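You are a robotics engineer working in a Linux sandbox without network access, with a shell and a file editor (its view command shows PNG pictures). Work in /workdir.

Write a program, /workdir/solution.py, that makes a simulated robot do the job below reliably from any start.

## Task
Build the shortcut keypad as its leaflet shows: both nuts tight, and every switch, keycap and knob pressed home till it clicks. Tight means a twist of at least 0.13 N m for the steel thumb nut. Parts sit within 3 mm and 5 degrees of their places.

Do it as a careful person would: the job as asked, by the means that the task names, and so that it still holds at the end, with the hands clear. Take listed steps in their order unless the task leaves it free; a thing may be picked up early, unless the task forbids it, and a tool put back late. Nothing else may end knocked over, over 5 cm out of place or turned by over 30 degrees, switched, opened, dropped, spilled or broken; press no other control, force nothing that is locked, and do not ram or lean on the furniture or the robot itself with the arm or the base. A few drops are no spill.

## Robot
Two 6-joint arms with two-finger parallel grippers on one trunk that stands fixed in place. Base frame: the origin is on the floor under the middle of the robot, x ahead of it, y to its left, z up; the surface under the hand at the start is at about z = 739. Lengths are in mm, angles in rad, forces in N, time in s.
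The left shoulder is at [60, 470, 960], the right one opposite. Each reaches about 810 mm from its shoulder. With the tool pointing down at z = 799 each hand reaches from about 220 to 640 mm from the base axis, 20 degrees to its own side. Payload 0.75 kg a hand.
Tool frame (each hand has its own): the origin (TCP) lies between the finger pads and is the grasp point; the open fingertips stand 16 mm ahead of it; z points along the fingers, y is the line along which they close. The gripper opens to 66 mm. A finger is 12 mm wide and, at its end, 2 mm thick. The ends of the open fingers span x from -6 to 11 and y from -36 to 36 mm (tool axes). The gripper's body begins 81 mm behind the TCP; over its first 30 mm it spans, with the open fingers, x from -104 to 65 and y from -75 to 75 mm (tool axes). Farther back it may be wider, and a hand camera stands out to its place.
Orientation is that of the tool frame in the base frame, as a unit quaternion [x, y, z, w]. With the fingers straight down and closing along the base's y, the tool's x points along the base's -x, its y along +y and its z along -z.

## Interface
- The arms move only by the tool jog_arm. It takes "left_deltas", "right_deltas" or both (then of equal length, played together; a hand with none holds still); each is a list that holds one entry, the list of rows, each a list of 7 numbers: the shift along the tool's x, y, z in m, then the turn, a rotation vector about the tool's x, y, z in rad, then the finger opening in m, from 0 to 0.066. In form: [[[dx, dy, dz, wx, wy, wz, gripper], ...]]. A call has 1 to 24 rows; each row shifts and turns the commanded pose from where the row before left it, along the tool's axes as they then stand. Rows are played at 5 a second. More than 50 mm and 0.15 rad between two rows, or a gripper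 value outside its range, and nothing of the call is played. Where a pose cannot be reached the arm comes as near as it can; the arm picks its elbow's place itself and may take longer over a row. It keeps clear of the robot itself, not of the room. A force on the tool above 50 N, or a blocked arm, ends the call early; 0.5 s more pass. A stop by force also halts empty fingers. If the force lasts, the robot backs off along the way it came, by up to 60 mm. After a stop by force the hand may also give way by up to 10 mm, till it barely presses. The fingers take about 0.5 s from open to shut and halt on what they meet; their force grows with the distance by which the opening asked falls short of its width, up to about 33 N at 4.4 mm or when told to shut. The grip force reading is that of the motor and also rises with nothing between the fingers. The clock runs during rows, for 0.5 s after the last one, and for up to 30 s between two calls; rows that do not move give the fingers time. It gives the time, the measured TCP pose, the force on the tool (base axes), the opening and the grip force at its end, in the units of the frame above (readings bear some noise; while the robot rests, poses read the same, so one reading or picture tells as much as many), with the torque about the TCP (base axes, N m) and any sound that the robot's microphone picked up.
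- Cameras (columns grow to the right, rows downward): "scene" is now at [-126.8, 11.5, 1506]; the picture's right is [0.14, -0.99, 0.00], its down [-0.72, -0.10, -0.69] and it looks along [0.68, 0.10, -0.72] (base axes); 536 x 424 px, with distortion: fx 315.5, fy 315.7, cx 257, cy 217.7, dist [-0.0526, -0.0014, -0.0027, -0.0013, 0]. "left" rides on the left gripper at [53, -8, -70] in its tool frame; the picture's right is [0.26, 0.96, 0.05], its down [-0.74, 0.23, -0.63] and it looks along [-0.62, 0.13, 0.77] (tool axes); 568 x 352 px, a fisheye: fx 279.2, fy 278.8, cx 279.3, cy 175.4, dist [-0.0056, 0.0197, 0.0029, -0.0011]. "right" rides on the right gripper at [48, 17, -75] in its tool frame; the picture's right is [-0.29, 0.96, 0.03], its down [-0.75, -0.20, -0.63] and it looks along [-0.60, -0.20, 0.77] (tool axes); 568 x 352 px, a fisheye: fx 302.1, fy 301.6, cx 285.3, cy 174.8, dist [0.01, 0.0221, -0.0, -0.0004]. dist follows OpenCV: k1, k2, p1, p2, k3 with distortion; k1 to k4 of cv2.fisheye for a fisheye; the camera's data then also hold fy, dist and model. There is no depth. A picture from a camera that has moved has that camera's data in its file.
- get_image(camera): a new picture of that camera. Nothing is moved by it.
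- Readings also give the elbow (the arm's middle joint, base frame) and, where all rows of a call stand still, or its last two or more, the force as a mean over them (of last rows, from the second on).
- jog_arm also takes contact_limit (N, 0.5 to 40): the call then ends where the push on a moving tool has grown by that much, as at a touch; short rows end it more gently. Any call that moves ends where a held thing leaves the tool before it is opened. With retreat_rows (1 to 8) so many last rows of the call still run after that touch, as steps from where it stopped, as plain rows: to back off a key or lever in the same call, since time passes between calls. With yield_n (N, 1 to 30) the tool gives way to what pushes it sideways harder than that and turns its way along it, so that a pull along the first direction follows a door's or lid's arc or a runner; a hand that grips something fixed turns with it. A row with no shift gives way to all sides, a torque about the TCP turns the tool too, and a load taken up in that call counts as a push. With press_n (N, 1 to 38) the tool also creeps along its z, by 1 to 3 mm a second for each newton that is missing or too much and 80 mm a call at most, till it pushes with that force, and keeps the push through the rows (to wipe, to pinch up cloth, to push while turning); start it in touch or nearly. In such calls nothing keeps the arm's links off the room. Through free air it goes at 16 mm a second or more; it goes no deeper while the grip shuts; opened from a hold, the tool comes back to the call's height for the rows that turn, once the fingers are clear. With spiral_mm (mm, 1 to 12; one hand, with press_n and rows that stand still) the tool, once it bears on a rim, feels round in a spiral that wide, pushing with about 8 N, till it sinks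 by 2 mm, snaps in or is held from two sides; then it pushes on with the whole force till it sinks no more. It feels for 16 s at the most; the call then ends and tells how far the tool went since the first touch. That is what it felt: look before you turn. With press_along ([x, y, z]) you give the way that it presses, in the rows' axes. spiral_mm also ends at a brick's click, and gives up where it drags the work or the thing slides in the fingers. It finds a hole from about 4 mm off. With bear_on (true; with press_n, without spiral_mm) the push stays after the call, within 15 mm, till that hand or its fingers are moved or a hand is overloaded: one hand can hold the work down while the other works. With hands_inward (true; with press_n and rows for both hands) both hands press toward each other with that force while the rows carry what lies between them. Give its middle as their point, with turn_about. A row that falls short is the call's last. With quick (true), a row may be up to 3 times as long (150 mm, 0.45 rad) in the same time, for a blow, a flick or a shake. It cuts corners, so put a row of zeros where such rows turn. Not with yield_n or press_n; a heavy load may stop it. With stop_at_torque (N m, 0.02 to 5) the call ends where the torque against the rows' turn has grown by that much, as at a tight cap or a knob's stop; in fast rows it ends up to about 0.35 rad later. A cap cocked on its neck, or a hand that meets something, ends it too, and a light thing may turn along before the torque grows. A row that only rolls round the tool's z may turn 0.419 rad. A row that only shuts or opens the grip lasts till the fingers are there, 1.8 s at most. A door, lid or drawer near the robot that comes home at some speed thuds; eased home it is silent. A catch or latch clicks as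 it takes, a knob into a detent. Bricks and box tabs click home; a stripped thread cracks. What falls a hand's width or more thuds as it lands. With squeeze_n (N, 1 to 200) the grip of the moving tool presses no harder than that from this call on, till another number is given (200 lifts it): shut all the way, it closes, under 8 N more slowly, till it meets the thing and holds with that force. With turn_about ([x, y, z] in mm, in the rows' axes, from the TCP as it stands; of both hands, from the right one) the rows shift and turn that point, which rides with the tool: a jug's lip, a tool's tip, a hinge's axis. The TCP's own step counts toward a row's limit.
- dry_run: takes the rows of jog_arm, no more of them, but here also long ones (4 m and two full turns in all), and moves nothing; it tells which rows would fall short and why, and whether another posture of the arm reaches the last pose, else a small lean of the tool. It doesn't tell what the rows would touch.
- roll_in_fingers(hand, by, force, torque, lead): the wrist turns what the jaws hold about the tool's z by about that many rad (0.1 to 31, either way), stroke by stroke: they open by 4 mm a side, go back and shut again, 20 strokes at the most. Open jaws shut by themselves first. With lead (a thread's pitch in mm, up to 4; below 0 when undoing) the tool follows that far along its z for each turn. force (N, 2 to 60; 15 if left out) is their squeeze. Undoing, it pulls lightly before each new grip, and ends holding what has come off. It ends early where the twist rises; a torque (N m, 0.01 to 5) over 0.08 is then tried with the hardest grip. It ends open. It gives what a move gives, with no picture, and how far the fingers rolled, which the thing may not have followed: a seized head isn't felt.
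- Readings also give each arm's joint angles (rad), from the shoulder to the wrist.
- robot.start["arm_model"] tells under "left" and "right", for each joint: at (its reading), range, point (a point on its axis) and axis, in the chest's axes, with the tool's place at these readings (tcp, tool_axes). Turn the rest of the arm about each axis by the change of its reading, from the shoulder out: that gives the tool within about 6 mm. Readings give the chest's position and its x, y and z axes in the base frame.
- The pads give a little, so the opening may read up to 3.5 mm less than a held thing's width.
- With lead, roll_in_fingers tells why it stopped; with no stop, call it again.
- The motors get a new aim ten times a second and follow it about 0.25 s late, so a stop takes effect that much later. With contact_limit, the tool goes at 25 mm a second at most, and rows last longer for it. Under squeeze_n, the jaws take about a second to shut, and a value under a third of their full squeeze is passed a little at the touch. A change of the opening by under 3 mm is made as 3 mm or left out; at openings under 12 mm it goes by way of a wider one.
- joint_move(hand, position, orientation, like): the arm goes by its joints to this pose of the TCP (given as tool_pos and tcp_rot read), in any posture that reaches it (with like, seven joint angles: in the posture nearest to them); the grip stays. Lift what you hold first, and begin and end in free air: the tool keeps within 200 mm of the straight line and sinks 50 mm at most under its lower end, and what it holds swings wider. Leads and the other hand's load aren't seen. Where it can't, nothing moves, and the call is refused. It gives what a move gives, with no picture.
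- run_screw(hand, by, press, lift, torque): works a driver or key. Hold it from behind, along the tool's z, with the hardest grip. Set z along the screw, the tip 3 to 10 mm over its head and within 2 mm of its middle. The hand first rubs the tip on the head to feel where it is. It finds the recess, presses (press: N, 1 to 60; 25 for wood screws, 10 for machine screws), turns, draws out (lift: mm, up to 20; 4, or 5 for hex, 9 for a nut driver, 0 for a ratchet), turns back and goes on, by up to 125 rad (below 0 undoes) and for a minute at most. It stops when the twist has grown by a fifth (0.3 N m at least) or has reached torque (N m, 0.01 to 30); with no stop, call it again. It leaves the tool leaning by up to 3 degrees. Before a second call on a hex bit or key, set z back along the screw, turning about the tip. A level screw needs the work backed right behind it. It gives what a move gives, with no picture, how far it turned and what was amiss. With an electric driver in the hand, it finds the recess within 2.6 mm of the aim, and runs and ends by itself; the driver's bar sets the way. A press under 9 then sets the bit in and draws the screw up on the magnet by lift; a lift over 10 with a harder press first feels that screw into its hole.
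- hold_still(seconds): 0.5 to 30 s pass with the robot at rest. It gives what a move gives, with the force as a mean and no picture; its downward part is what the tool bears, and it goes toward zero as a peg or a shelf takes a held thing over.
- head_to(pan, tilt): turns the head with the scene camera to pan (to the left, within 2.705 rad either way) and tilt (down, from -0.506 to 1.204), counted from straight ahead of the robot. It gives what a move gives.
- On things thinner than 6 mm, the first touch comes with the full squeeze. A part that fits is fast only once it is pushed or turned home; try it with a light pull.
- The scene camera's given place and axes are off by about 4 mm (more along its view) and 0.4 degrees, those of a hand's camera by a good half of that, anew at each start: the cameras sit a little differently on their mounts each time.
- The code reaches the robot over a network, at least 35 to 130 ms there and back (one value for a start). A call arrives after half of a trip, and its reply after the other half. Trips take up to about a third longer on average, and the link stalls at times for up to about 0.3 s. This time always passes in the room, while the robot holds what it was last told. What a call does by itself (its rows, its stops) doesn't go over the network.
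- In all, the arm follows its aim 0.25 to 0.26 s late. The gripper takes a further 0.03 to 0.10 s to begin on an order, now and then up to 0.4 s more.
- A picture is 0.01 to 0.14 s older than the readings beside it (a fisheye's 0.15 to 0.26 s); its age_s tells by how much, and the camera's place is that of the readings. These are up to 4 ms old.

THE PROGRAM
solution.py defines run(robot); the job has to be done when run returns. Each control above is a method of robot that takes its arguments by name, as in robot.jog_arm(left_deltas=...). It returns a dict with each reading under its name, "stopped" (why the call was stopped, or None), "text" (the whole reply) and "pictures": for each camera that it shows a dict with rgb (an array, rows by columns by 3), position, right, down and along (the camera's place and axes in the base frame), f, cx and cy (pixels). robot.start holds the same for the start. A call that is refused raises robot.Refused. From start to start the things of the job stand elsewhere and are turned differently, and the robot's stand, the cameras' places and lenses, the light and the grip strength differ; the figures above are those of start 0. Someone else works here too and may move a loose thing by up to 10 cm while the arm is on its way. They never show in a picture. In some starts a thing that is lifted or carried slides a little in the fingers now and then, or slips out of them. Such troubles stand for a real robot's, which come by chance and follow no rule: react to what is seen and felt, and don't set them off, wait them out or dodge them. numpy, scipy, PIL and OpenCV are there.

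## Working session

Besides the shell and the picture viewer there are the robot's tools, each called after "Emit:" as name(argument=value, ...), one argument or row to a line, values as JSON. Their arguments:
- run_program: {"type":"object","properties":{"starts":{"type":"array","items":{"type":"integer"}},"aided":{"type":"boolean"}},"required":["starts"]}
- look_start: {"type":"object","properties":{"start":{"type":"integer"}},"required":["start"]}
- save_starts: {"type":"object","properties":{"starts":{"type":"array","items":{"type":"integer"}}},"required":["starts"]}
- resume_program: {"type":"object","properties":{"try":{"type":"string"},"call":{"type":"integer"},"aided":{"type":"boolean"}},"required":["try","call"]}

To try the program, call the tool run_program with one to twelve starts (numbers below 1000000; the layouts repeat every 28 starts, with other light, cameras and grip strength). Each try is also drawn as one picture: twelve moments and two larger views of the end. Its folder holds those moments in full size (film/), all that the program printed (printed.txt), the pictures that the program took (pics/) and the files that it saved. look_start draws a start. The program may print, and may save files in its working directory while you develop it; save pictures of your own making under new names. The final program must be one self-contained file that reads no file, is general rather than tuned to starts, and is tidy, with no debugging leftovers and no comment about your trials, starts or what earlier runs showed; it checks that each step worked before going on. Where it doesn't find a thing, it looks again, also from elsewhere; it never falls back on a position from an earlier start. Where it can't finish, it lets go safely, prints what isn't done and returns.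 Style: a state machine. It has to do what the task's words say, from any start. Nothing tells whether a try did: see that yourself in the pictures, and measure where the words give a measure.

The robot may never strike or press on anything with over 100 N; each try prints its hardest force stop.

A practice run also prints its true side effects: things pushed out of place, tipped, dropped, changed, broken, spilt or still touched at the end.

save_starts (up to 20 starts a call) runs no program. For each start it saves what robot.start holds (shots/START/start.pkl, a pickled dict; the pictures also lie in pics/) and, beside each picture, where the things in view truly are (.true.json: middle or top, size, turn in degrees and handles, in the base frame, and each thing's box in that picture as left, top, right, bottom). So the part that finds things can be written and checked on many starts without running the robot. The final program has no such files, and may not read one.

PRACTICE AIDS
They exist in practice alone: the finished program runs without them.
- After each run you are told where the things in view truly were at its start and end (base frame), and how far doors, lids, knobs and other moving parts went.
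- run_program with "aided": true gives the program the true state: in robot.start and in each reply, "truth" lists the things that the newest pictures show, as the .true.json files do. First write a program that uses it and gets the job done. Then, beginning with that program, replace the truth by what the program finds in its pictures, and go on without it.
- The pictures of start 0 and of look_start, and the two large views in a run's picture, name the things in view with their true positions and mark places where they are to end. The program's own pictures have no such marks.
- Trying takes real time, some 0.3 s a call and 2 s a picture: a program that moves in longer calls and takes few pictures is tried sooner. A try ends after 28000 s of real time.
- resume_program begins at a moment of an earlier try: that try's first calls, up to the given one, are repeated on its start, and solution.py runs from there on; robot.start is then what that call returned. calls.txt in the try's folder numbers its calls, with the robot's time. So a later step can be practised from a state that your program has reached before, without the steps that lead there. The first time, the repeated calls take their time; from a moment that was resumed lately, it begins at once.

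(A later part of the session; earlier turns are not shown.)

Emit:
run_program(
  starts=[23],
  aided=true,
)

```text
start 23: the program crashed; ended at 0 s after 1 calls; force stops 0; side effects: none; picture: runs/014_start23/film.png
truly, at the start (base frame, mm): keypad base middle [439.0, 34.0, 740.0], turned -96.0 degrees; keypad circuit board middle [286.0, 196.0, 745.0], turned -91.0 degrees; switch plate middle [274.0, -90.0, 738.0], turned 86.0 degrees; steel thumb nut middle [465.0, -176.0, 730.0], turned 103.0 degrees; steel thumb nut middle [337.0, 6.0, 730.0], turned -118.0 degrees; orange key switch middle [344.0, 145.0, 734.0], turned -85.0 degrees; yellow key switch middle [565.0, 349.0, 734.0], turned -6.0 degrees; green key switch middle [507.0, -1.0, 734.0], turned 175.0 degrees; red key switch middle [518.0, 255.0, 734.0], turned -116.0 degrees; blue key switch middle [467.0, 182.0, 734.0], turned -90.0 degrees; white key switch middle [530.0, 328.0, 734.0], turned -31.0 degrees; pink keycap middle [394.0, -108.0, 730.0], turned 105.0 degrees; orange keycap middle [597.0, -216.0, 730.0], turned -142.0 degrees; yellow keycap middle [352.0, -275.0, 730.0], turned 172.0 degrees; green keycap middle [552.0, -283.0, 730.0], turned -28.0 degrees; red keycap middle [373.0, 38.0, 730.0], turned -64.0 degrees
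truly, at the end (base frame, mm): keypad base middle [439.0, 34.0, 740.0], turned -96.0 degrees; keypad circuit board middle [286.0, 196.0, 745.0], turned -91.0 degrees; switch plate middle [274.0, -90.0, 738.0], turned 86.0 degrees; steel thumb nut middle [465.0, -176.0, 730.0], turned 103.0 degrees; steel thumb nut middle [337.0, 6.0, 730.0], turned -118.0 degrees; orange key switch middle [344.0, 145.0, 734.0], turned -85.0 degrees; yellow key switch middle [565.0, 349.0, 734.0], turned -6.0 degrees; green key switch middle [507.0, -1.0, 734.0], turned 175.0 degrees; red key switch middle [518.0, 255.0, 734.0], turned -116.0 degrees; blue key switch middle [467.0, 182.0, 734.0], turned -90.0 degrees; white key switch middle [530.0, 328.0, 734.0], turned -31.0 degrees; pink keycap middle [394.0, -108.0, 730.0], turned 105.0 degrees; orange keycap middle [597.0, -216.0, 730.0], turned -142.0 degrees; yellow keycap middle [352.0, -275.0, 730.0], turned 172.0 degrees; green keycap middle [552.0, -283.0, 730.0], turned -28.0 degrees; red keycap middle [373.0, 38.0, 730.0], turned -64.0 degrees
Traceback (most recent call last):
  File "solution.py", line 850, in run
    robot=begin(robot); c=setup(robot); save_state(c,'calibrated')
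                          ~~~~~^^^^^^^
  File "solution.py", line 835, in setup
    c.travel(a,P,step=35); log('view',k,a.tool[:3,3]-P[:3,3],(a.bias*1000).round())
    ~~~~~~~~^^^^^^^^^^^^^
  File "solution.py", line 753, in travel
    self.park(other)
    ~~~~~~~~~^^^^^^^
  File "solution.py", line 759, in park
    arm.move(arm.chain.pulled_in(raised(arm.tool, max(0.0, 860 - arm.tool[2, 3]))), home, step=40)
    ~~~~~~~~^^^^^^^^^^^^^^^^^^^^^^^^^^^^^^^^^^^^^^^^^^^^^^^^^^^^^^^^^^^^^^^^^^^^^^^^^^^^^^^^^^^^^^
  File "solution.py", line 331, in move
    stopped = self.play(aims + aims[-1:] * rest, opening, **options)
  File "solution.py", line 314, in play
    self.note(self.robot.jog_arm(**{self.side + "_deltas": [rows[first:first + 24]]}, **options))
              ~~~~~~~~~~~~~~~~~~^^^^^^^^^^^^^^^^^^^^^^^^^^^^^^^^^^^^^^^^^^^^^^^^^^^^^^^^^^^^^^^^
  File "solution.py", line 776, in f
    try: r=getattr(s.r,name)(**kw)
           ~~~~~~~~~~~~~~~~~^^^^^^
Refused: 0.06609999999999999 is not a number from 0 to 0.066
```

```bash
cd /workdir && cat runs/014_start23/out.txt | cut -c1-200
```

```text
(no output)
```

```bash
cd /workdir && ls && wc -l src/* dev/* && cat src/a_geometry.py src/b_arm.py
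```

```text
__pycache__
dev
pics
runs
shots
solution.py
src
start0
tmp
  119 src/a_geometry.py
  226 src/b_arm.py
   89 src/c_shapes.py
   60 src/d_parts.py
  137 src/e_vision.py
   86 src/f_things.py
   44 src/g_cell.py
   38 dev/an_true.py
   35 dev/cal13.py
   20 dev/ex1.py
   14 dev/ex2.py
   31 dev/ex3.py
   31 dev/ex4.py
   16 dev/ex5.py
   38 dev/ex6.py
   24 dev/ex7.py
   21 dev/ex8.py
   44 dev/ex_base.py
   26 dev/exlib.py
   39 dev/fitdims.py
   43 dev/geo.py
   36 dev/harness.py
   25 dev/kin.py
   32 dev/lib.py
    2 dev/mk.sh
   13 dev/mont.py
   31 dev/off.py
   22 dev/plot.py
   25 dev/rec.py
   31 dev/shapes0.py
   19 dev/show.py
   26 dev/util.py
   72 dev/vis0.py
 1515 total
"""Builds the shortcut keypad from its leaflet with two soft arms and their cameras.

Lengths are in mm, angles in rad, poses are 4 x 4 matrices in the base frame.
"""
import itertools

import cv2
import numpy as np
from scipy.linalg import block_diag
from scipy.optimize import linear_sum_assignment
from scipy.spatial.transform import Rotation

# ---------------------------------------------------------------- geometry

UP = np.array([0.0, 0.0, 1.0])
TOOL_DOWN = np.diag([-1.0, 1.0, -1.0])


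def rot(vector):
    return cv2.Rodrigues(np.asarray(vector, float))[0]


def rot_z(angle):
    return rot([0.0, 0.0, angle])


def rotvec(matrix):
    axis = 0.5 * np.array([matrix[2, 1] - matrix[1, 2], matrix[0, 2] - matrix[2, 0], matrix[1, 0] - matrix[0, 1]])
    sine, cosine = norm(axis), 0.5 * (np.trace(matrix[:3, :3]) - 1)
    if cosine < -0.99:
        return Rotation.from_matrix(matrix[:3, :3]).as_rotvec()
    return axis * (np.arctan2(sine, cosine) / sine if sine > 1e-12 else 1.0)


def pose(rotation=None, position=(0, 0, 0)):
    result = np.eye(4)
    if rotation is not None:
        result[:3, :3] = rotation
    result[:3, 3] = position
    return result


def small_pose(six):
    return pose(rot(six[3:]), six[:3])


def pose_vector(frame):
    return np.r_[frame[:3, 3], rotvec(frame)]


def inverse(frame):
    return pose(frame[:3, :3].T, -frame[:3, :3].T @ frame[:3, 3])


def apply(frame, points):
    return np.asarray(points, float) @ frame[:3, :3].T + frame[:3, 3]


def shifted(frame, shift):
    return pose(frame[:3, :3], frame[:3, 3] + shift)


def raised(frame, height):
    return shifted(frame, UP * height)


def turned_about(frame, point, vector):
    turn = rot(vector)
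    return pose(turn, point - turn @ point) @ frame


def norm(vectors):
    return np.linalg.norm(vectors, axis=-1)


def unit(vectors):
    return vectors / np.maximum(norm(vectors), 1e-12)[..., None]


def wrap(angle, period=2 * np.pi):
    return (angle + period / 2) % period - period / 2


def heading(vector):
    return np.arctan2(vector[1], vector[0])


def yaw_of(frame):
    return heading(frame[:3, 0])


def tilt_of(frame):
    return np.arccos(np.clip(frame[2, 2], -1, 1))


def level(position, yaw):
    return pose(rot_z(yaw), position)


def hand(yaw, lean=0.0):
    """The tool's rotation when its camera faces along yaw and its fingers lean that way from straight down."""
    return rot_z(yaw) @ rot([0.0, -lean, 0.0]) @ TOOL_DOWN


def placed(rotation, own_point, point):
    """The pose with this rotation that puts a point of its own on the given one."""
    return pose(rotation, point - rotation @ np.asarray(own_point, float))


def swing_between(first, second):
    return unit(np.cross(first, second)) * np.arccos(np.clip(first @ second, -1, 1))


def derivative(function, steps):
    """The value of a function of a change, at no change, and its Jacobian there."""
    value = function(np.zeros(len(steps)))
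    return value, np.stack([(function(step) - value) / step.sum() for step in np.diag(steps)], -1)


# ---------------------------------------------------------------- estimation

class Estimate:
    """One Kalman filter for the parts' scale, the arms' errors and the things' poses."""

    def __init__(self):
        self.covariance = np.zeros((0, 0))
        self.owners = []
        self.scale = 0.97
        self.block = self.add(self, [0.04])

    def add(self, owner, sigmas):
        self.covariance = block_diag(self.covariance, np.diag(np.square(sigmas)))
        self.owners.append(owner)
        return np.arange(len(self.covariance) - len(sigmas), len(self.covariance))

    def correct(self, change):
        self.scale *= 1 + change[0]

    def loosen(self, block, sigmas, kept=1.0):
        """Keeps only a share of what ties these values to the rest, and adds doubt to them."""
        self.covariance[block] *= kept
        self.covariance[:, block] *= kept
        self.covariance[block, block] += np.square(sigmas)

    def spread(self, jacobian):
        return jacobian @ self.covariance @ jacobian.T

    def update(self, jacobian, missing, before, after):
        """Brings a function of the state to a measured value, as its covariance shrinks from before to after."""
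        gain = np.linalg.solve(before, jacobian @ self.covariance).T
        self.covariance -= gain @ (before - after) @ gain.T
        self.covariance = (self.covariance + self.covariance.T) / 2
        for _ in range(2):
            change = gain @ missing()
            for owner in self.owners:
                owner.correct(change[owner.block])


# ---------------------------------------------------------------- arms

JOINTS = [0, 1, 3, 4, 5, 6]
WRIST = 200.0          # from the wrist's centre to the TCP
REACH = 594.0          # from the shoulder to the wrist's centre, with the elbow still bent
WIDE = 66.0
FULL_GRIP = 200


class Trouble(Exception):
    """A step did not work out; the state machine decides how to go on."""


class Chain:
    """The kinematics of one arm."""

    def __init__(self, model, chest):
        self.zero = np.array(model["at"])[JOINTS]
        self.limits = np.array(model["range"])[JOINTS]
        self.points = np.array(model["point"])[JOINTS] + chest
        self.axes = unit(np.array(model["axis"])[JOINTS])
        self.tool = pose(Rotation.from_matrix(np.array(model["tool_axes"]).T).as_matrix(), model["tcp"] + chest)
        self.shoulder = self.points[1]

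    def forward(self, joints):
        """The tool's pose and its Jacobian."""
        turn, shift = np.eye(3), np.zeros(3)
        axes, points = np.empty((6, 3)), np.empty((6, 3))
        for i in range(6):
            axes[i], points[i] = turn @ self.axes[i], turn @ self.points[i] + shift
            turn = turn @ rot(self.axes[i] * (joints[i] - self.zero[i]))
            shift = points[i] - turn @ self.points[i]
        tool = pose(turn, shift) @ self.tool
        return tool, np.vstack([np.cross(axes, tool[:3, 3] - points).T, axes.T])

    def solve(self, target, joints):
        """The joint angles for a pose, starting from the given ones."""
        weights = np.array([1, 1, 1, WRIST, WRIST, WRIST])
        for _ in range(40):
            tool, jacobian = self.forward(joints)
            error = weights * np.r_[target[:3, 3] - tool[:3, 3], rotvec(target[:3, :3] @ tool[:3, :3].T)]
            if np.abs(error).max() < 0.01:
                break
            jacobian = jacobian * weights[:, None]
            step = np.linalg.solve(jacobian.T @ jacobian + 4 * np.eye(6), jacobian.T @ error)
            joints = joints + step * min(1.0, 0.4 / np.abs(step).max())
        return joints

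    def to_wrist(self, tool):
        return tool[:3, 3] - WRIST * tool[:3, 2] - self.shoulder

    def unfold(self, tool):
        """A pose's swing from straight down, the bearing of its wrist, and its yaw counted from that bearing."""
        swing, bearing = swing_between(-UP, tool[:3, 2]), heading(self.to_wrist(tool))
        return swing, bearing, wrap(heading(-rot(-swing) @ tool[:3, 0]) - bearing)

    def between(self, start, end, step, ease=False):
        """Poses along the straight line, turning the way round that the wrist allows."""
        ends = []
        for tool in (start, end):
            swing, bearing, roll = self.unfold(tool)
            ends.append(np.r_[tool[:3, 3], swing, bearing + roll])
        change = ends[1] - ends[0]
        length, left, stride = max(norm(change[:3]), 250 * norm(change[3:]), 1e-6), [0.0], 1.5 if ease else step
        while left[-1] + 1.2 * min(stride, step) < length:
            left.append(left[-1] + min(stride, step))
            stride *= 2.4
        return [pose(rot(at[3:6]) @ hand(at[6]), at[:3]) for at in ends[1] - np.outer(left[::-1], change / length)]

    def pulled_in(self, tool):
        """The pose, shifted level toward the shoulder if it is too far out."""
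        wrist = self.to_wrist(tool)
        excess = norm(wrist[:2]) - np.sqrt((REACH + 3) ** 2 - wrist[2] ** 2)
        return shifted(tool, -unit(wrist * [1, 1, 0]) * max(excess, 0))

    def reaches(self, tool, reach=REACH):
        _, bearing, roll = self.unfold(tool)
        wrist = self.to_wrist(tool)
        if norm(wrist) > reach or norm(wrist[:2]) < 130 or abs(roll) > 2.85 or abs(bearing) > 1.7:
            return False
        joints = self.solve(tool, np.array([-bearing, 0.3, 1.5, 0.0, 1.3, roll]))
        return 0.35 < joints[4] < 2.0 and abs(joints[3]) < 1.4 and abs(joints[5]) < 2.8 and joints[2] < 2.9


class Arm:
    """One arm, steered by its true pose. Its joints stick, so the command has to lead them by their slack."""

    SLACK = np.array([3.0, 20.0, 5.0, 3.0, 3.5, 2.0]) * 1e-3
    DROOP = np.array([0.0, -8.0, -1.0, 0.0, 0.0, 0.0]) * 1e-3
    OFFSET, SAG, DRIFT, MOUNT = np.arange(24).reshape(4, 6)
    DOUBT = np.r_[np.array([20, 20, 20, 50, 35, 45, 0, 10, 6, 12, 6, 0, 0.6, 0.6, 0.8, 1.5, 1.2, 1.2]) * 1e-3,
                  2.0, 2.0, 3.0, 0.004, 0.004, 0.004]

    def __init__(self, robot, side, estimate):
        self.robot, self.side, self.estimate = robot, side, estimate
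        self.sign = 1 if side == "left" else -1
        self.chain = Chain(robot.start["arm_model"][side], np.round(robot.start["chest position"]))
        self.errors = np.zeros(24)
        self.block = estimate.add(self, self.DOUBT)
        self.note(robot.start)
        self.bracket = inverse(self.read_pose) @ camera_pose(robot.start["pictures"][side])
        self.command, self.aim, self.bias = self.read_pose, self.joints, np.zeros(6)
        self.last_seen_from = self.joints
        self.opening = self.gap
        self.load = None

    def correct(self, change):
        self.errors = self.errors + change

    def note(self, reply):
        side = self.side
        self.reply = reply
        self.read_pose = pose(Rotation.from_quat(reply[side + "_tcp_rot"]).as_matrix(), reply[side + "_tool_pos"])
        self.joints = self.chain.solve(self.read_pose, np.array(reply[side + "_joint angles"])[JOINTS])
        self.gap = reply[side + "_finger_gap"]
        self.force = np.array(reply[side + "_contact_force"])

    def note_picture(self, picture):
        """The small errors that depend on the posture fade as the arm moves on."""
        self.joints = self.chain.solve(camera_pose(picture) @ inverse(self.bracket), self.joints)
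        kept = np.exp(-0.005 - norm(self.joints - self.last_seen_from) / 0.8)
        self.errors[self.DRIFT] *= kept
        self.estimate.loosen(self.block[self.DRIFT], self.DOUBT[self.DRIFT] * np.sqrt(1 - kept ** 2), kept)
        self.last_seen_from = self.joints

    def levers(self, joints):
        return -self.chain.forward(joints)[1][2] / 500

    def joint_error(self, joints):
        return self.errors[self.OFFSET] + self.errors[self.DRIFT] + self.errors[self.SAG] * self.levers(joints)

    def true_forward(self, joints):
        return self.chain.forward(joints + self.joint_error(joints))

    @property
    def tool(self):
        return self.true_forward(self.joints)[0]

    @property
    def mount(self):
        return self.bracket @ small_pose(self.errors[self.MOUNT])

    def rows_to(self, aim, opening):
        """The rows that bring the command to these joint angles."""
        step = pose_vector(inverse(self.command) @ self.chain.forward(aim)[0]) * (aim is not self.aim)
        if norm(step[:3]) > 48 or norm(step[3:]) > 0.145:
            return self.rows_to((self.aim + aim) / 2, opening) + self.rows_to(aim, opening)
        step = np.r_[step[:3].round(1), step[3:].round(4)]
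        self.command, self.aim, self.opening = self.command @ small_pose(step), aim, float(opening)
        return [[*(step[:3] / 1000).tolist(), *step[3:].tolist(), self.opening / 1000]]

    def play(self, aims, opening=None, **options):
        """Sends the joints' aims; gives the reason of a stop."""
        rows = [row for aim in aims for row in self.rows_to(aim, self.opening if opening is None else opening)]
        for first in range(0, len(rows), 24):
            self.note(self.robot.jog_arm(**{self.side + "_deltas": [rows[first:first + 24]]}, **options))
            if self.reply["stopped"]:
                self.command, self.aim, self.bias = self.read_pose, self.joints, np.zeros(6)
                break
        return self.reply["stopped"]

    def move(self, *targets, step=30.0, opening=None, rest=1, free=True, **options):
        """Goes through the poses on straight lines. In free air, what the joints end up short by is learnt."""
        joints, start, aims = self.joints, self.tool, []
        lead = np.clip(self.aim - joints - self.bias, -self.SLACK, self.SLACK)
        for target in targets:
            for tool in self.chain.between(start, target, step, target is targets[-1]):
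                true = self.chain.solve(tool, joints + self.joint_error(joints))
                last, joints = joints, true - self.joint_error(true)
                lead = np.clip(lead + (joints - last) * self.SLACK / 1e-3, -self.SLACK, self.SLACK)
                aims.append(joints + self.bias + lead)
            start = target
        stopped = self.play(aims + aims[-1:] * rest, opening, **options)
        if free and not stopped:
            self.bias = self.bias + 0.8 * np.clip(joints - self.joints, -0.03, 0.03)
        return stopped

    def grip(self, opening, rows=1, **options):
        self.play([self.aim] * rows, opening, **options)
        return self.gap


def camera_pose(picture):
    axes = np.stack([picture["right"], picture["down"], picture["along"]], 1)
    return pose(Rotation.from_matrix(axes).as_matrix(), picture["position"])
```

```bash
cd /workdir && cat src/c_shapes.py src/d_parts.py
```

```text
# ---------------------------------------------------------------- shapes

class Shape:
    """Points along a thing's edges, with the two faces that meet there, and the convex solids that can hide them."""

    def __init__(self, points, tangents, faces, solids=()):
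        self.points, self.tangents, self.faces, self.solids = points, tangents, faces, list(solids)

    def moved(self, frame):
        turn, shift = frame[:3, :3].T, frame[:3, 3]
        return Shape(self.points @ turn + shift, self.tangents @ turn, self.faces @ turn,
                     [planes @ np.linalg.inv(frame) for planes in self.solids])

    def at(self, *position):
        return self.moved(pose(position=position))

    def hides(self, points, eye, margin=-0.08):
        hidden = np.zeros(len(points), bool)
        for planes in self.solids:
            here = points @ planes[:, :3].T + planes[:, 3] - margin
            rise = planes[:, :3] @ eye + planes[:, 3] - margin - here
            crossing = -here / np.where(np.abs(rise) < 1e-9, 1e-9, rise)
            hidden |= np.where(rise <= -1e-9, crossing, 0).max(1, initial=0) < np.where(rise > -1e-9, crossing, 1).min(1)
        return hidden

    def facing(self, eye):
        return np.einsum("nfk,nk->nf", self.faces, unit(eye - self.points))

    def outline_from(self, eye, lowest):
        kept = (self.facing(eye).prod(1) < 0) & (self.points[:, 2] > lowest)
        return Shape(self.points[kept], self.tangents[kept], self.faces[kept])

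    def seen_from(self, eye):
        """The points and tangents of the outlines and creases that show from there."""
        facing = self.facing(eye)
        crease = np.einsum("nk,nk->n", self.faces[:, 0], self.faces[:, 1])
        shown = (facing.max(1) > 0) & ((facing.min(1) <= 0) | (crease > 0.999) | (crease < 0.75) & (facing.min(1) > 0.15))
        shown[shown] = ~self.hides(self.points[shown], eye)
        return self.points[shown], self.tangents[shown]


def union(*shapes):
    return Shape(*(np.concatenate([getattr(shape, name) for shape in shapes]) for name in ("points", "tangents", "faces")),
                 [solid for shape in shapes for solid in shape.solids])


def edges(starts, ends, faces, step, solids=()):
    counts = np.maximum(1, np.round(norm(ends - starts) / step)).astype(int)
    edge = np.repeat(np.arange(len(counts)), counts)
    share = np.concatenate([(np.arange(count) + 0.5) / count for count in counts])[:, None]
    return Shape(starts[edge] + share * (ends - starts)[edge], unit(ends - starts)[edge], faces[edge], solids)


def solid(*rings, step=1.2):
    """The convex solid over outlines that are stacked from the bottom up."""
    rings = np.array(rings, float)
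    onward = np.roll(rings, -1, 1)
    sides = unit(np.cross(onward[1:] - rings[1:] + onward[:-1] - rings[:-1], rings[1:] - rings[:-1]))
    lid = np.broadcast_to(UP, sides[:1].shape)
    stack = np.concatenate([-lid, sides, lid])
    faces = np.concatenate([np.stack([stack[:-1], stack[1:]], 2), np.stack([np.roll(sides, 1, 1), sides], 2)])
    planes = np.concatenate([sides, -(sides * rings[:-1]).sum(2, keepdims=True)], 2).reshape(-1, 4)
    planes = np.vstack([planes, [0, 0, -1, rings[0, 0, 2]], [0, 0, 1, -rings[-1, 0, 2]]])
    return edges(np.concatenate([rings, rings[:-1]]).reshape(-1, 3), np.concatenate([onward, rings[1:]]).reshape(-1, 3),
                 faces.reshape(-1, 2, 3), step, [planes])


def mark(ring, step=1.2):
    """The rim of a hole or of a print on a top face."""
    return edges(ring, np.roll(ring, -1, 0), np.broadcast_to(UP, (len(ring), 2, 3)), step)


def oblong(length, width, z, x=0.0, y=0.0):
    return np.array([[1, -1, 0], [1, 1, 0], [-1, 1, 0], [-1, -1, 0]]) * [length / 2, width / 2, 0] + [x, y, z]


def square(width, z, x=0.0, y=0.0):
    return oblong(width, width, z, x, y)


def circle(diameter, z, x=0.0, y=0.0, corners=12):
    angles = np.arange(corners) * 2 * np.pi / corners
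    return np.stack([np.cos(angles), np.sin(angles), 0 * angles], 1) * diameter / 2 / np.cos(np.pi / corners) + [x, y, z]


def cylinder(diameter, bottom, top, x=0.0, y=0.0, corners=12, step=2.5):
    return solid(circle(diameter, bottom, x, y, corners), circle(diameter, top, x, y, corners), step=step)


# ---------------------------------------------------------------- the kit, at its nominal size

STUDS = np.array([[x, 12.0] for x in (-100, 100)])
SHAFTS = np.array([[x, 16.0] for x in (-36, 36)])
KEYS = np.array([[x, -16.0] for x in range(-72, 73, 24)])
PLATE_TOP = 24.6


def base_shape():
    rounding = ((3.5, 0), (1.3, 0.65), (0, 1.75), (0, 12.25), (1.3, 13.35), (3.5, 14))
    return union(solid(*(oblong(235.6 - inset, 67.6 - inset, z) for inset, z in rounding), step=4),
                 mark(oblong(200, 5.2, 34, y=7), 8).moved(pose(rot([np.pi / 2, 0, 0]))),
                 *(union(cylinder(12, 14, 18, *at, step=5), cylinder(3.4, 18, 29.7, *at, 9, 6)) for at in STUDS),
                 *(cylinder(5.9, 14, 18, x, y, 9, 5) for x in (-84, -12, 12, 84) for y in (-25, 25)))


def circuit_board_shape():
    encoder = union(solid(square(10.8, 1.6), square(10.8, 6.2), step=4), cylinder(8.8, 6.2, 9.3, corners=9, step=4),
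                    cylinder(4.8, 9.3, 20.9, corners=9, step=3))
    return union(solid(oblong(224, 58.1, 0.4), oblong(224, 58.1, 1.6), step=4), *(encoder.at(*at, 0) for at in SHAFTS),
                 *(mark(circle(3.7, 1.6, *at, 8), 3) for at in (*KEYS, *STUDS)))


def plate_shape():
    return union(solid(oblong(224, 58.1, 0), oblong(224, 58.1, 5), step=5),
                 *(mark(square(13.8, 5, *at), 3.5) for at in KEYS), *(mark(square(12.8, 5, *at), 3.5) for at in SHAFTS),
                 *(mark(circle(3.7, 5, *at, 8), 3) for at in STUDS))


def switch_shape():
    return union(solid(square(13.7, 3.9), square(13.7, 7.8), step=1.6), solid(square(15.65, 7.8), square(11.9, 14.3)),
                 solid(square(5.6, 14.3), square(5.6, 17.6)), mark(circle(2.4, 17.6, corners=8)))


def keycap_shape():
    return solid(square(18.1, 0), square(18.1, 1.8), square(14.85, 9.5))


def nut_shape():
    return union(cylinder(15, 0, 9.9, corners=32, step=2.5), mark(circle(3.9, 9.9, corners=16)))


def knob_shape():
    return solid(circle(17.1, 0, corners=32), circle(16.2, 15, corners=32), step=1.5)


PINCH = np.array([3.8, 0.0, 15.7])     # midway between the fingertips, in the tool's frame


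def finger_pair(gap, *sections):
    """Two mirrored solids over cross sections (z, x from, x to, y from, y to), y counted from the pad."""
    return union(*(solid(*(oblong(x1 - x0, y1 - y0, z, (x0 + x1) / 2, side * (gap + y0 + y1) / 2)
                           for z, x0, x1, y0, y1 in sections), step=1.5) for side in (-1, 1)))


FINGERTIP = ((-14, -11.4, 14.8, 2.7, 14.3), (15.7, -1.1, 8.8, 0, 1.6))
FINGER_SHANK = ((-62, -28, 25, 6, 36), (-14, -11.4, 14.8, 2.7, 14.3))
FINGER_ROOT = ((-75, -30, 21, 12, 42), (-46, -20, 21, 12, 40), (-34, -15, 18, 12, 33))
```

```bash
cd /workdir && cat src/e_vision.py src/f_things.py src/g_cell.py
```

```text
# ---------------------------------------------------------------- vision

class View:
    """A picture, with the pose of its camera and the pixels that the hand leaves clear."""

    def __init__(self, picture, arm=None):
        self.lens, self.arm = picture, arm
        self.image = cv2.GaussianBlur(picture["rgb"].astype(np.float32), (0, 0), 0.7)
        self.clear = np.ones(self.image.shape[:2], np.uint8)
        if arm:
            self.joints, self.gap = arm.joints, arm.gap
            self.clear = cv2.circle(0 * self.clear, (round(picture["cx"]), round(picture["cy"])),
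                                    round(1.08 * picture["f"]), 1, -1)

    @property
    def camera(self):
        return self.arm.true_forward(self.joints)[0] @ self.arm.mount if self.arm else camera_pose(self.lens)

    def pixels(self, points):
        """Where points in the camera's frame show."""
        lens, k = self.lens, self.lens["dist"]
        x, y, z = np.moveaxis(points, -1, 0)
        if lens["model"] == "fisheye":
            radius = np.hypot(x, y) + 1e-12
            angle = np.minimum(np.arctan2(radius, z), 1.7)
            gain = angle * np.polyval([*k[3::-1], 1], angle ** 2) / radius
            u, v = x * gain, y * gain
        else:
            x, y = x / z, y / z
            r2 = x * x + y * y
            gain = np.polyval([k[4], k[1], k[0], 1], r2)
            u = x * gain + 2 * k[2] * x * y + k[3] * (r2 + 2 * x * x)
            v = y * gain + 2 * k[3] * x * y + k[2] * (r2 + 2 * y * y)
        return np.stack([lens["f"] * u + lens["cx"], lens["fy"] * v + lens["cy"]], -1)

    def colours(self, pixels):
        return cv2.remap(self.image, pixels.astype(np.float32), None, cv2.INTER_LINEAR)

    def shows(self, pixels):
        return cv2.remap(self.clear, pixels.astype(np.float32), None, cv2.INTER_NEAREST)

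    def cover(self, points, margin=2):
        """Marks what lies behind the convex hull of points in the camera's frame as hidden."""
        hull = cv2.convexHull(self.pixels(points).round().astype(np.int32))
        cv2.fillConvexPoly(self.clear, hull, 0)
        cv2.polylines(self.clear, [hull], True, 0, 2 * margin - 1)

    def flatten(self, plane, half, cell):
        """The picture, and what of it is clear, laid on the xy plane of a pose in the camera's frame."""
        y, x = np.mgrid[-half[1]:half[1] + 1, -half[0]:half[0] + 1] * cell
        pixels = self.pixels(apply(plane, np.stack([x, y, 0 * x], -1)))
        return self.colours(pixels), self.shows(pixels)


def edge_directions(image, clear, faint=5.0):
    """At each pixel the doubled angle of the colour gradient, as a vector that is 1 long on a plain edge."""
    dx, dy = cv2.Sobel(image, -1, 1, 0) / 8, cv2.Sobel(image, -1, 0, 1) / 8
    xx, yy, xy = (np.einsum("ijk,ijk->ij", a, b) for a, b in ((dx, dx), (dy, dy), (dx, dy)))
    weight = cv2.erode(clear, np.ones((3, 3))) / (xx + yy + faint ** 2)
    return cv2.GaussianBlur(np.dstack([xx - yy, 2 * xy]) * weight[..., None], (0, 0), 0.8)


def edge_template(shape, eye, height, cell):
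    """A shape's visible edges as they fall on the level plane at that height: their cells and doubled angles."""
    points, tangents = shape.seen_from(eye)
    flat, onward = ((eye + (p - eye) * (height - eye[2]) / (p[:, 2:] - eye[2]))[:, :2] for p in (points, points + tangents))
    angle = 2 * heading((onward - flat).T)
    return np.round(flat / cell).astype(int), -np.stack([np.cos(angle), np.sin(angle)], 1)


def search(view, shape, guess, radius, cell, yaws, sizes=(1.0,)):
    """The pose near the guess, both in the camera's frame, at which the shape's edges match best, and the score."""
    eye, height = inverse(guess)[:3, 3], np.median(shape.points[:, 2])
    changes = [level((eye[2] - height) * (1 - 1 / size) * unit(eye) / unit(eye)[2], yaw) for size in sizes for yaw in yaws]
    templates = [edge_template(shape.moved(change), eye, height, cell) for change in changes]
    half = np.max([np.abs(cells).max(0) for cells, _ in templates], 0)
    steps = int(radius / cell) + 1
    directions = edge_directions(*view.flatten(guess @ pose(position=UP * height), half + steps, cell))
    best = (-1.0, guess)
    for change, (cells, angles) in zip(changes, templates):
        template = np.zeros((*(2 * half[::-1] + 1), 2), np.float32)
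        np.add.at(template, tuple((cells + half).T[::-1]), angles / len(cells))
        _, score, _, place = cv2.minMaxLoc(cv2.matchTemplate(directions, template, cv2.TM_CCORR))
        if score > best[0]:
            best = (score, guess @ shifted(change, np.r_[np.subtract(place, steps) * cell, 0]))
    return best


def nearest_edges(view, pixels, along, reach):
    """For each pixel the best edge across its line: the shift to it, how plain it is, and whether all is in view."""
    across = along[:, ::-1] * [1, -1]
    shifts = np.arange(-reach - 1, reach + 1.01, 0.5)
    line = pixels[:, None] + shifts[:, None] * across[:, None]
    profile = sum(view.colours(line + side * along[:, None]) for side in (-1, 0, 1)) / 3
    slope, shifts = norm(profile[:, 2:] - profile[:, :-2]), shifts[2:-2]
    before, here, after = slope[:, :-2], slope[:, 1:-1], slope[:, 2:]
    merit = ((here >= before) & (here > after)) * np.sqrt(here) * np.exp(-0.6 * (shifts / reach) ** 2)
    best = (np.arange(len(pixels)), merit.argmax(1))
    fraction = 0.25 * (before - after)[best] / np.minimum((before - 2 * here + after)[best], -1e-6)
    plain = (merit[best] > 0) * here[best] ** 2 / (here[best] ** 2 + 6.0 ** 2)
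    return across, shifts[best[1]] + fraction * (plain > 0), plain, view.shows(line).min(1) > 0


class Fit:
    """A shape's pose in the camera's frame, drawn onto the picture's edges against a prior."""

    STEPS = np.array([0.01, 0.01, 0.01, 1e-4, 1e-4, 1e-4])

    def __init__(self, view, shape, start, prior, covariance, reaches=(5, 3, 2, 2)):
        stiffness = np.linalg.inv(covariance)
        self.change, self.covariance = pose_vector(inverse(prior) @ start), covariance
        self.pose, self.support, self.in_view = start, 0.0, 0.0
        for reach in reaches:
            points, tangents = shape.seen_from(inverse(self.pose)[:3, 3])
            pixels = view.pixels(apply(self.pose, points))
            along = unit(view.pixels(apply(self.pose, points + 0.2 * tangents)) - pixels)
            across, shifts, plain, shown = nearest_edges(view, pixels, along, reach)
            self.in_view = shown.mean()
            if shown.sum() < 10:
                self.support = 0.0
                return
            worth = plain * shown * min(1.0, 40 / shown.sum()) / 0.5 ** 2

            def misses(step):
                moved = view.pixels(apply(prior @ small_pose(self.change + step), points))
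                return ((moved - pixels) * across).sum(1) - shifts

            for _ in range(3):
                miss, jacobian = derivative(misses, self.STEPS)
                weighted = jacobian.T * worth / (1 + (miss / (0.3 * reach)) ** 2) ** 2
                self.covariance = np.linalg.inv(weighted @ jacobian + stiffness)
                self.change = self.change - self.covariance @ (weighted @ miss + stiffness @ self.change)
            self.pose = prior @ small_pose(self.change)
        self.points, self.hits = points[shown], (plain * np.exp(-0.5 * (misses(0) / 0.7) ** 2))[shown]
        self.support = self.hits.mean()


# ---------------------------------------------------------------- things

class Thing:
    """A rigid thing whose pose is estimated: in the base frame or, while a hand holds it, in that tool's frame."""

    MODEL_ERROR = np.array([0.08, 0.08, 0.2, 0.002, 0.002, 0.001])

    def __init__(self, shape, frame, estimate, doubt, holder=None, of_kit=True):
        self.shape, self.frame, self.estimate, self.holder, self.of_kit = shape, frame, estimate, holder, of_kit
        self.block = estimate.add(self, doubt)

    def correct(self, change):
        self.frame = self.frame @ small_pose(change)

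    @property
    def pose(self):
        return self.holder.tool @ self.frame if self.holder else self.frame

    @property
    def scale(self):
        return self.estimate.scale if self.of_kit else 1.0

    def at(self, x, y, z=0.0):
        """The pose of a point of the shape."""
        return self.pose @ pose(position=np.array([x, y, z]) * self.scale)

    def relocate(self, frame, doubt, holder=None):
        self.frame, self.holder = frame, holder
        self.estimate.loosen(self.block, doubt, 0.0)

    def loosen(self, doubt):
        self.estimate.loosen(self.block, doubt)

    def in_camera(self, view):
        """The pose in the camera's frame, in the units of the shape."""
        seen = inverse(view.arm.mount if self.holder else view.camera) @ self.frame
        return pose(seen[:3, :3], seen[:3, 3] / self.scale)

    def sensitivity(self, view):
        """How that pose changes with the estimate."""
        arm, estimate, seen = view.arm, self.estimate, self.in_camera(view)
        turn, place = seen[:3, :3].T, seen[:3, 3]
        by_camera = -np.block([[turn / self.scale, turn @ np.cross(place, np.eye(3))], [np.zeros((3, 3)), turn]])
        jacobian = np.zeros((6, len(estimate.covariance)))
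        jacobian[:, self.block] = np.diag([1 / self.scale] * 3 + [1] * 3)
        jacobian[:3, estimate.block[0]] = -turn @ place * self.of_kit
        jacobian[:, arm.block[arm.MOUNT]] = by_camera
        if not self.holder:
            tool, motion = arm.true_forward(view.joints)
            camera = tool @ arm.mount
            motion[:3] += np.cross(motion[3:].T, camera[:3, 3] - tool[:3, 3]).T
            by_joints = by_camera @ np.kron(np.eye(2), camera[:3, :3].T) @ motion
            jacobian[:, arm.block[:18]] = np.hstack([by_joints, by_joints * arm.levers(view.joints), by_joints])
        return jacobian

    def fit(self, view):
        """Looks for the thing as far round its expected place as the doubt about it goes."""
        expected = self.in_camera(view)
        prior = self.estimate.spread(self.sensitivity(view)) + np.diag(self.MODEL_ERROR ** 2)
        doubt, distance, extent = np.sqrt(np.diag(prior)), norm(expected[:3, 3]), norm(self.shape.points[:, :2]).max()
        cell, start = max(distance / view.lens["f"], extent / 120), expected
        if view.shows(view.pixels(apply(expected, self.shape.points))[None]).mean() > 0.2:
            yaws = spaced(min(3 * doubt[5], 0.3), 2.5 * cell / extent)
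            sizes = 1 + spaced(min(2 * doubt[2] / distance, 0.15), 4 * cell / extent)
            start = search(view, self.shape, expected, min(2 + 3 * norm(doubt[:3]), 70), cell, yaws, sizes)[1]
        fit = Fit(view, self.shape, start, expected, prior, (9, 6, 4, 3, 2, 2) if doubt[3:5].max() > 0.015 else (4, 3, 2, 2))
        fit.prior, fit.surprise = prior, np.sqrt(fit.change @ np.linalg.solve(prior, fit.change))
        return fit

    def accept(self, view, fit):
        self.estimate.update(self.sensitivity(view), lambda: pose_vector(inverse(self.in_camera(view)) @ fit.pose),
                             fit.prior, fit.covariance)

    def track(self, view, support=0.45, in_view=0.25):
        """Takes the picture in if it shows the thing plainly, about where it is expected."""
        fit = self.fit(view)
        seen = fit.support > support and fit.in_view > in_view and fit.surprise < 6
        if seen:
            self.accept(view, fit)
        return seen


def spaced(limit, step):
    return np.arange(-round(limit / step), round(limit / step) + 1) * step


# ---------------------------------------------------------------- the workplace

class Cell:
    """The robot and what it knows of its workplace."""

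    CRUISE = 72.0      # the fingertips' height over the bench on their way

    def __init__(self, robot):
        self.robot = robot
        self.estimate = Estimate()
        self.arms = [Arm(robot, side, self.estimate) for side in ("left", "right")]
        self.keypad = self.circuit_board = self.plate = None

    @property
    def bench(self):
        return self.keypad.frame[2, 3]

    def look(self, arm, at_fingers=False):
        picture = self.robot.get_image(camera=arm.side)["pictures"][arm.side]
        arm.note_picture(picture)
        view = View(picture, arm)
        if at_fingers:
            tips = finger_pair(arm.gap, FINGERTIP).outline_from(arm.mount[:3, 3], FINGERTIP[0][0] + 0.5)
            Thing(tips, pose(), self.estimate, [0.15, 0.15, 0.3, 0.002, 0.002, 0.002], arm, False).track(view)
        for sections in (FINGERTIP, FINGER_SHANK, FINGER_ROOT):
            for points in np.split(finger_pair(arm.gap, *sections).points, 2):
                view.cover(apply(inverse(arm.mount), points))
        return view

    def cruising(self, arm, tool):
        return arm.chain.pulled_in(raised(tool, max(0.0, self.bench + self.CRUISE - apply(tool, PINCH)[2])))

    def travel(self, arm, target, **options):
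        for other in self.arms:
            if other is not arm:
                self.park(other)
        return arm.move(self.cruising(arm, arm.tool), self.cruising(arm, target), target, **options)

    def park(self, arm):
        home = pose(hand(0.0), [300, arm.sign * 470, 900])
        if norm(arm.tool[:3, 3] - home[:3, 3]) > 60:
            arm.move(arm.chain.pulled_in(raised(arm.tool, max(0.0, 860 - arm.tool[2, 3]))), home, step=40)
```

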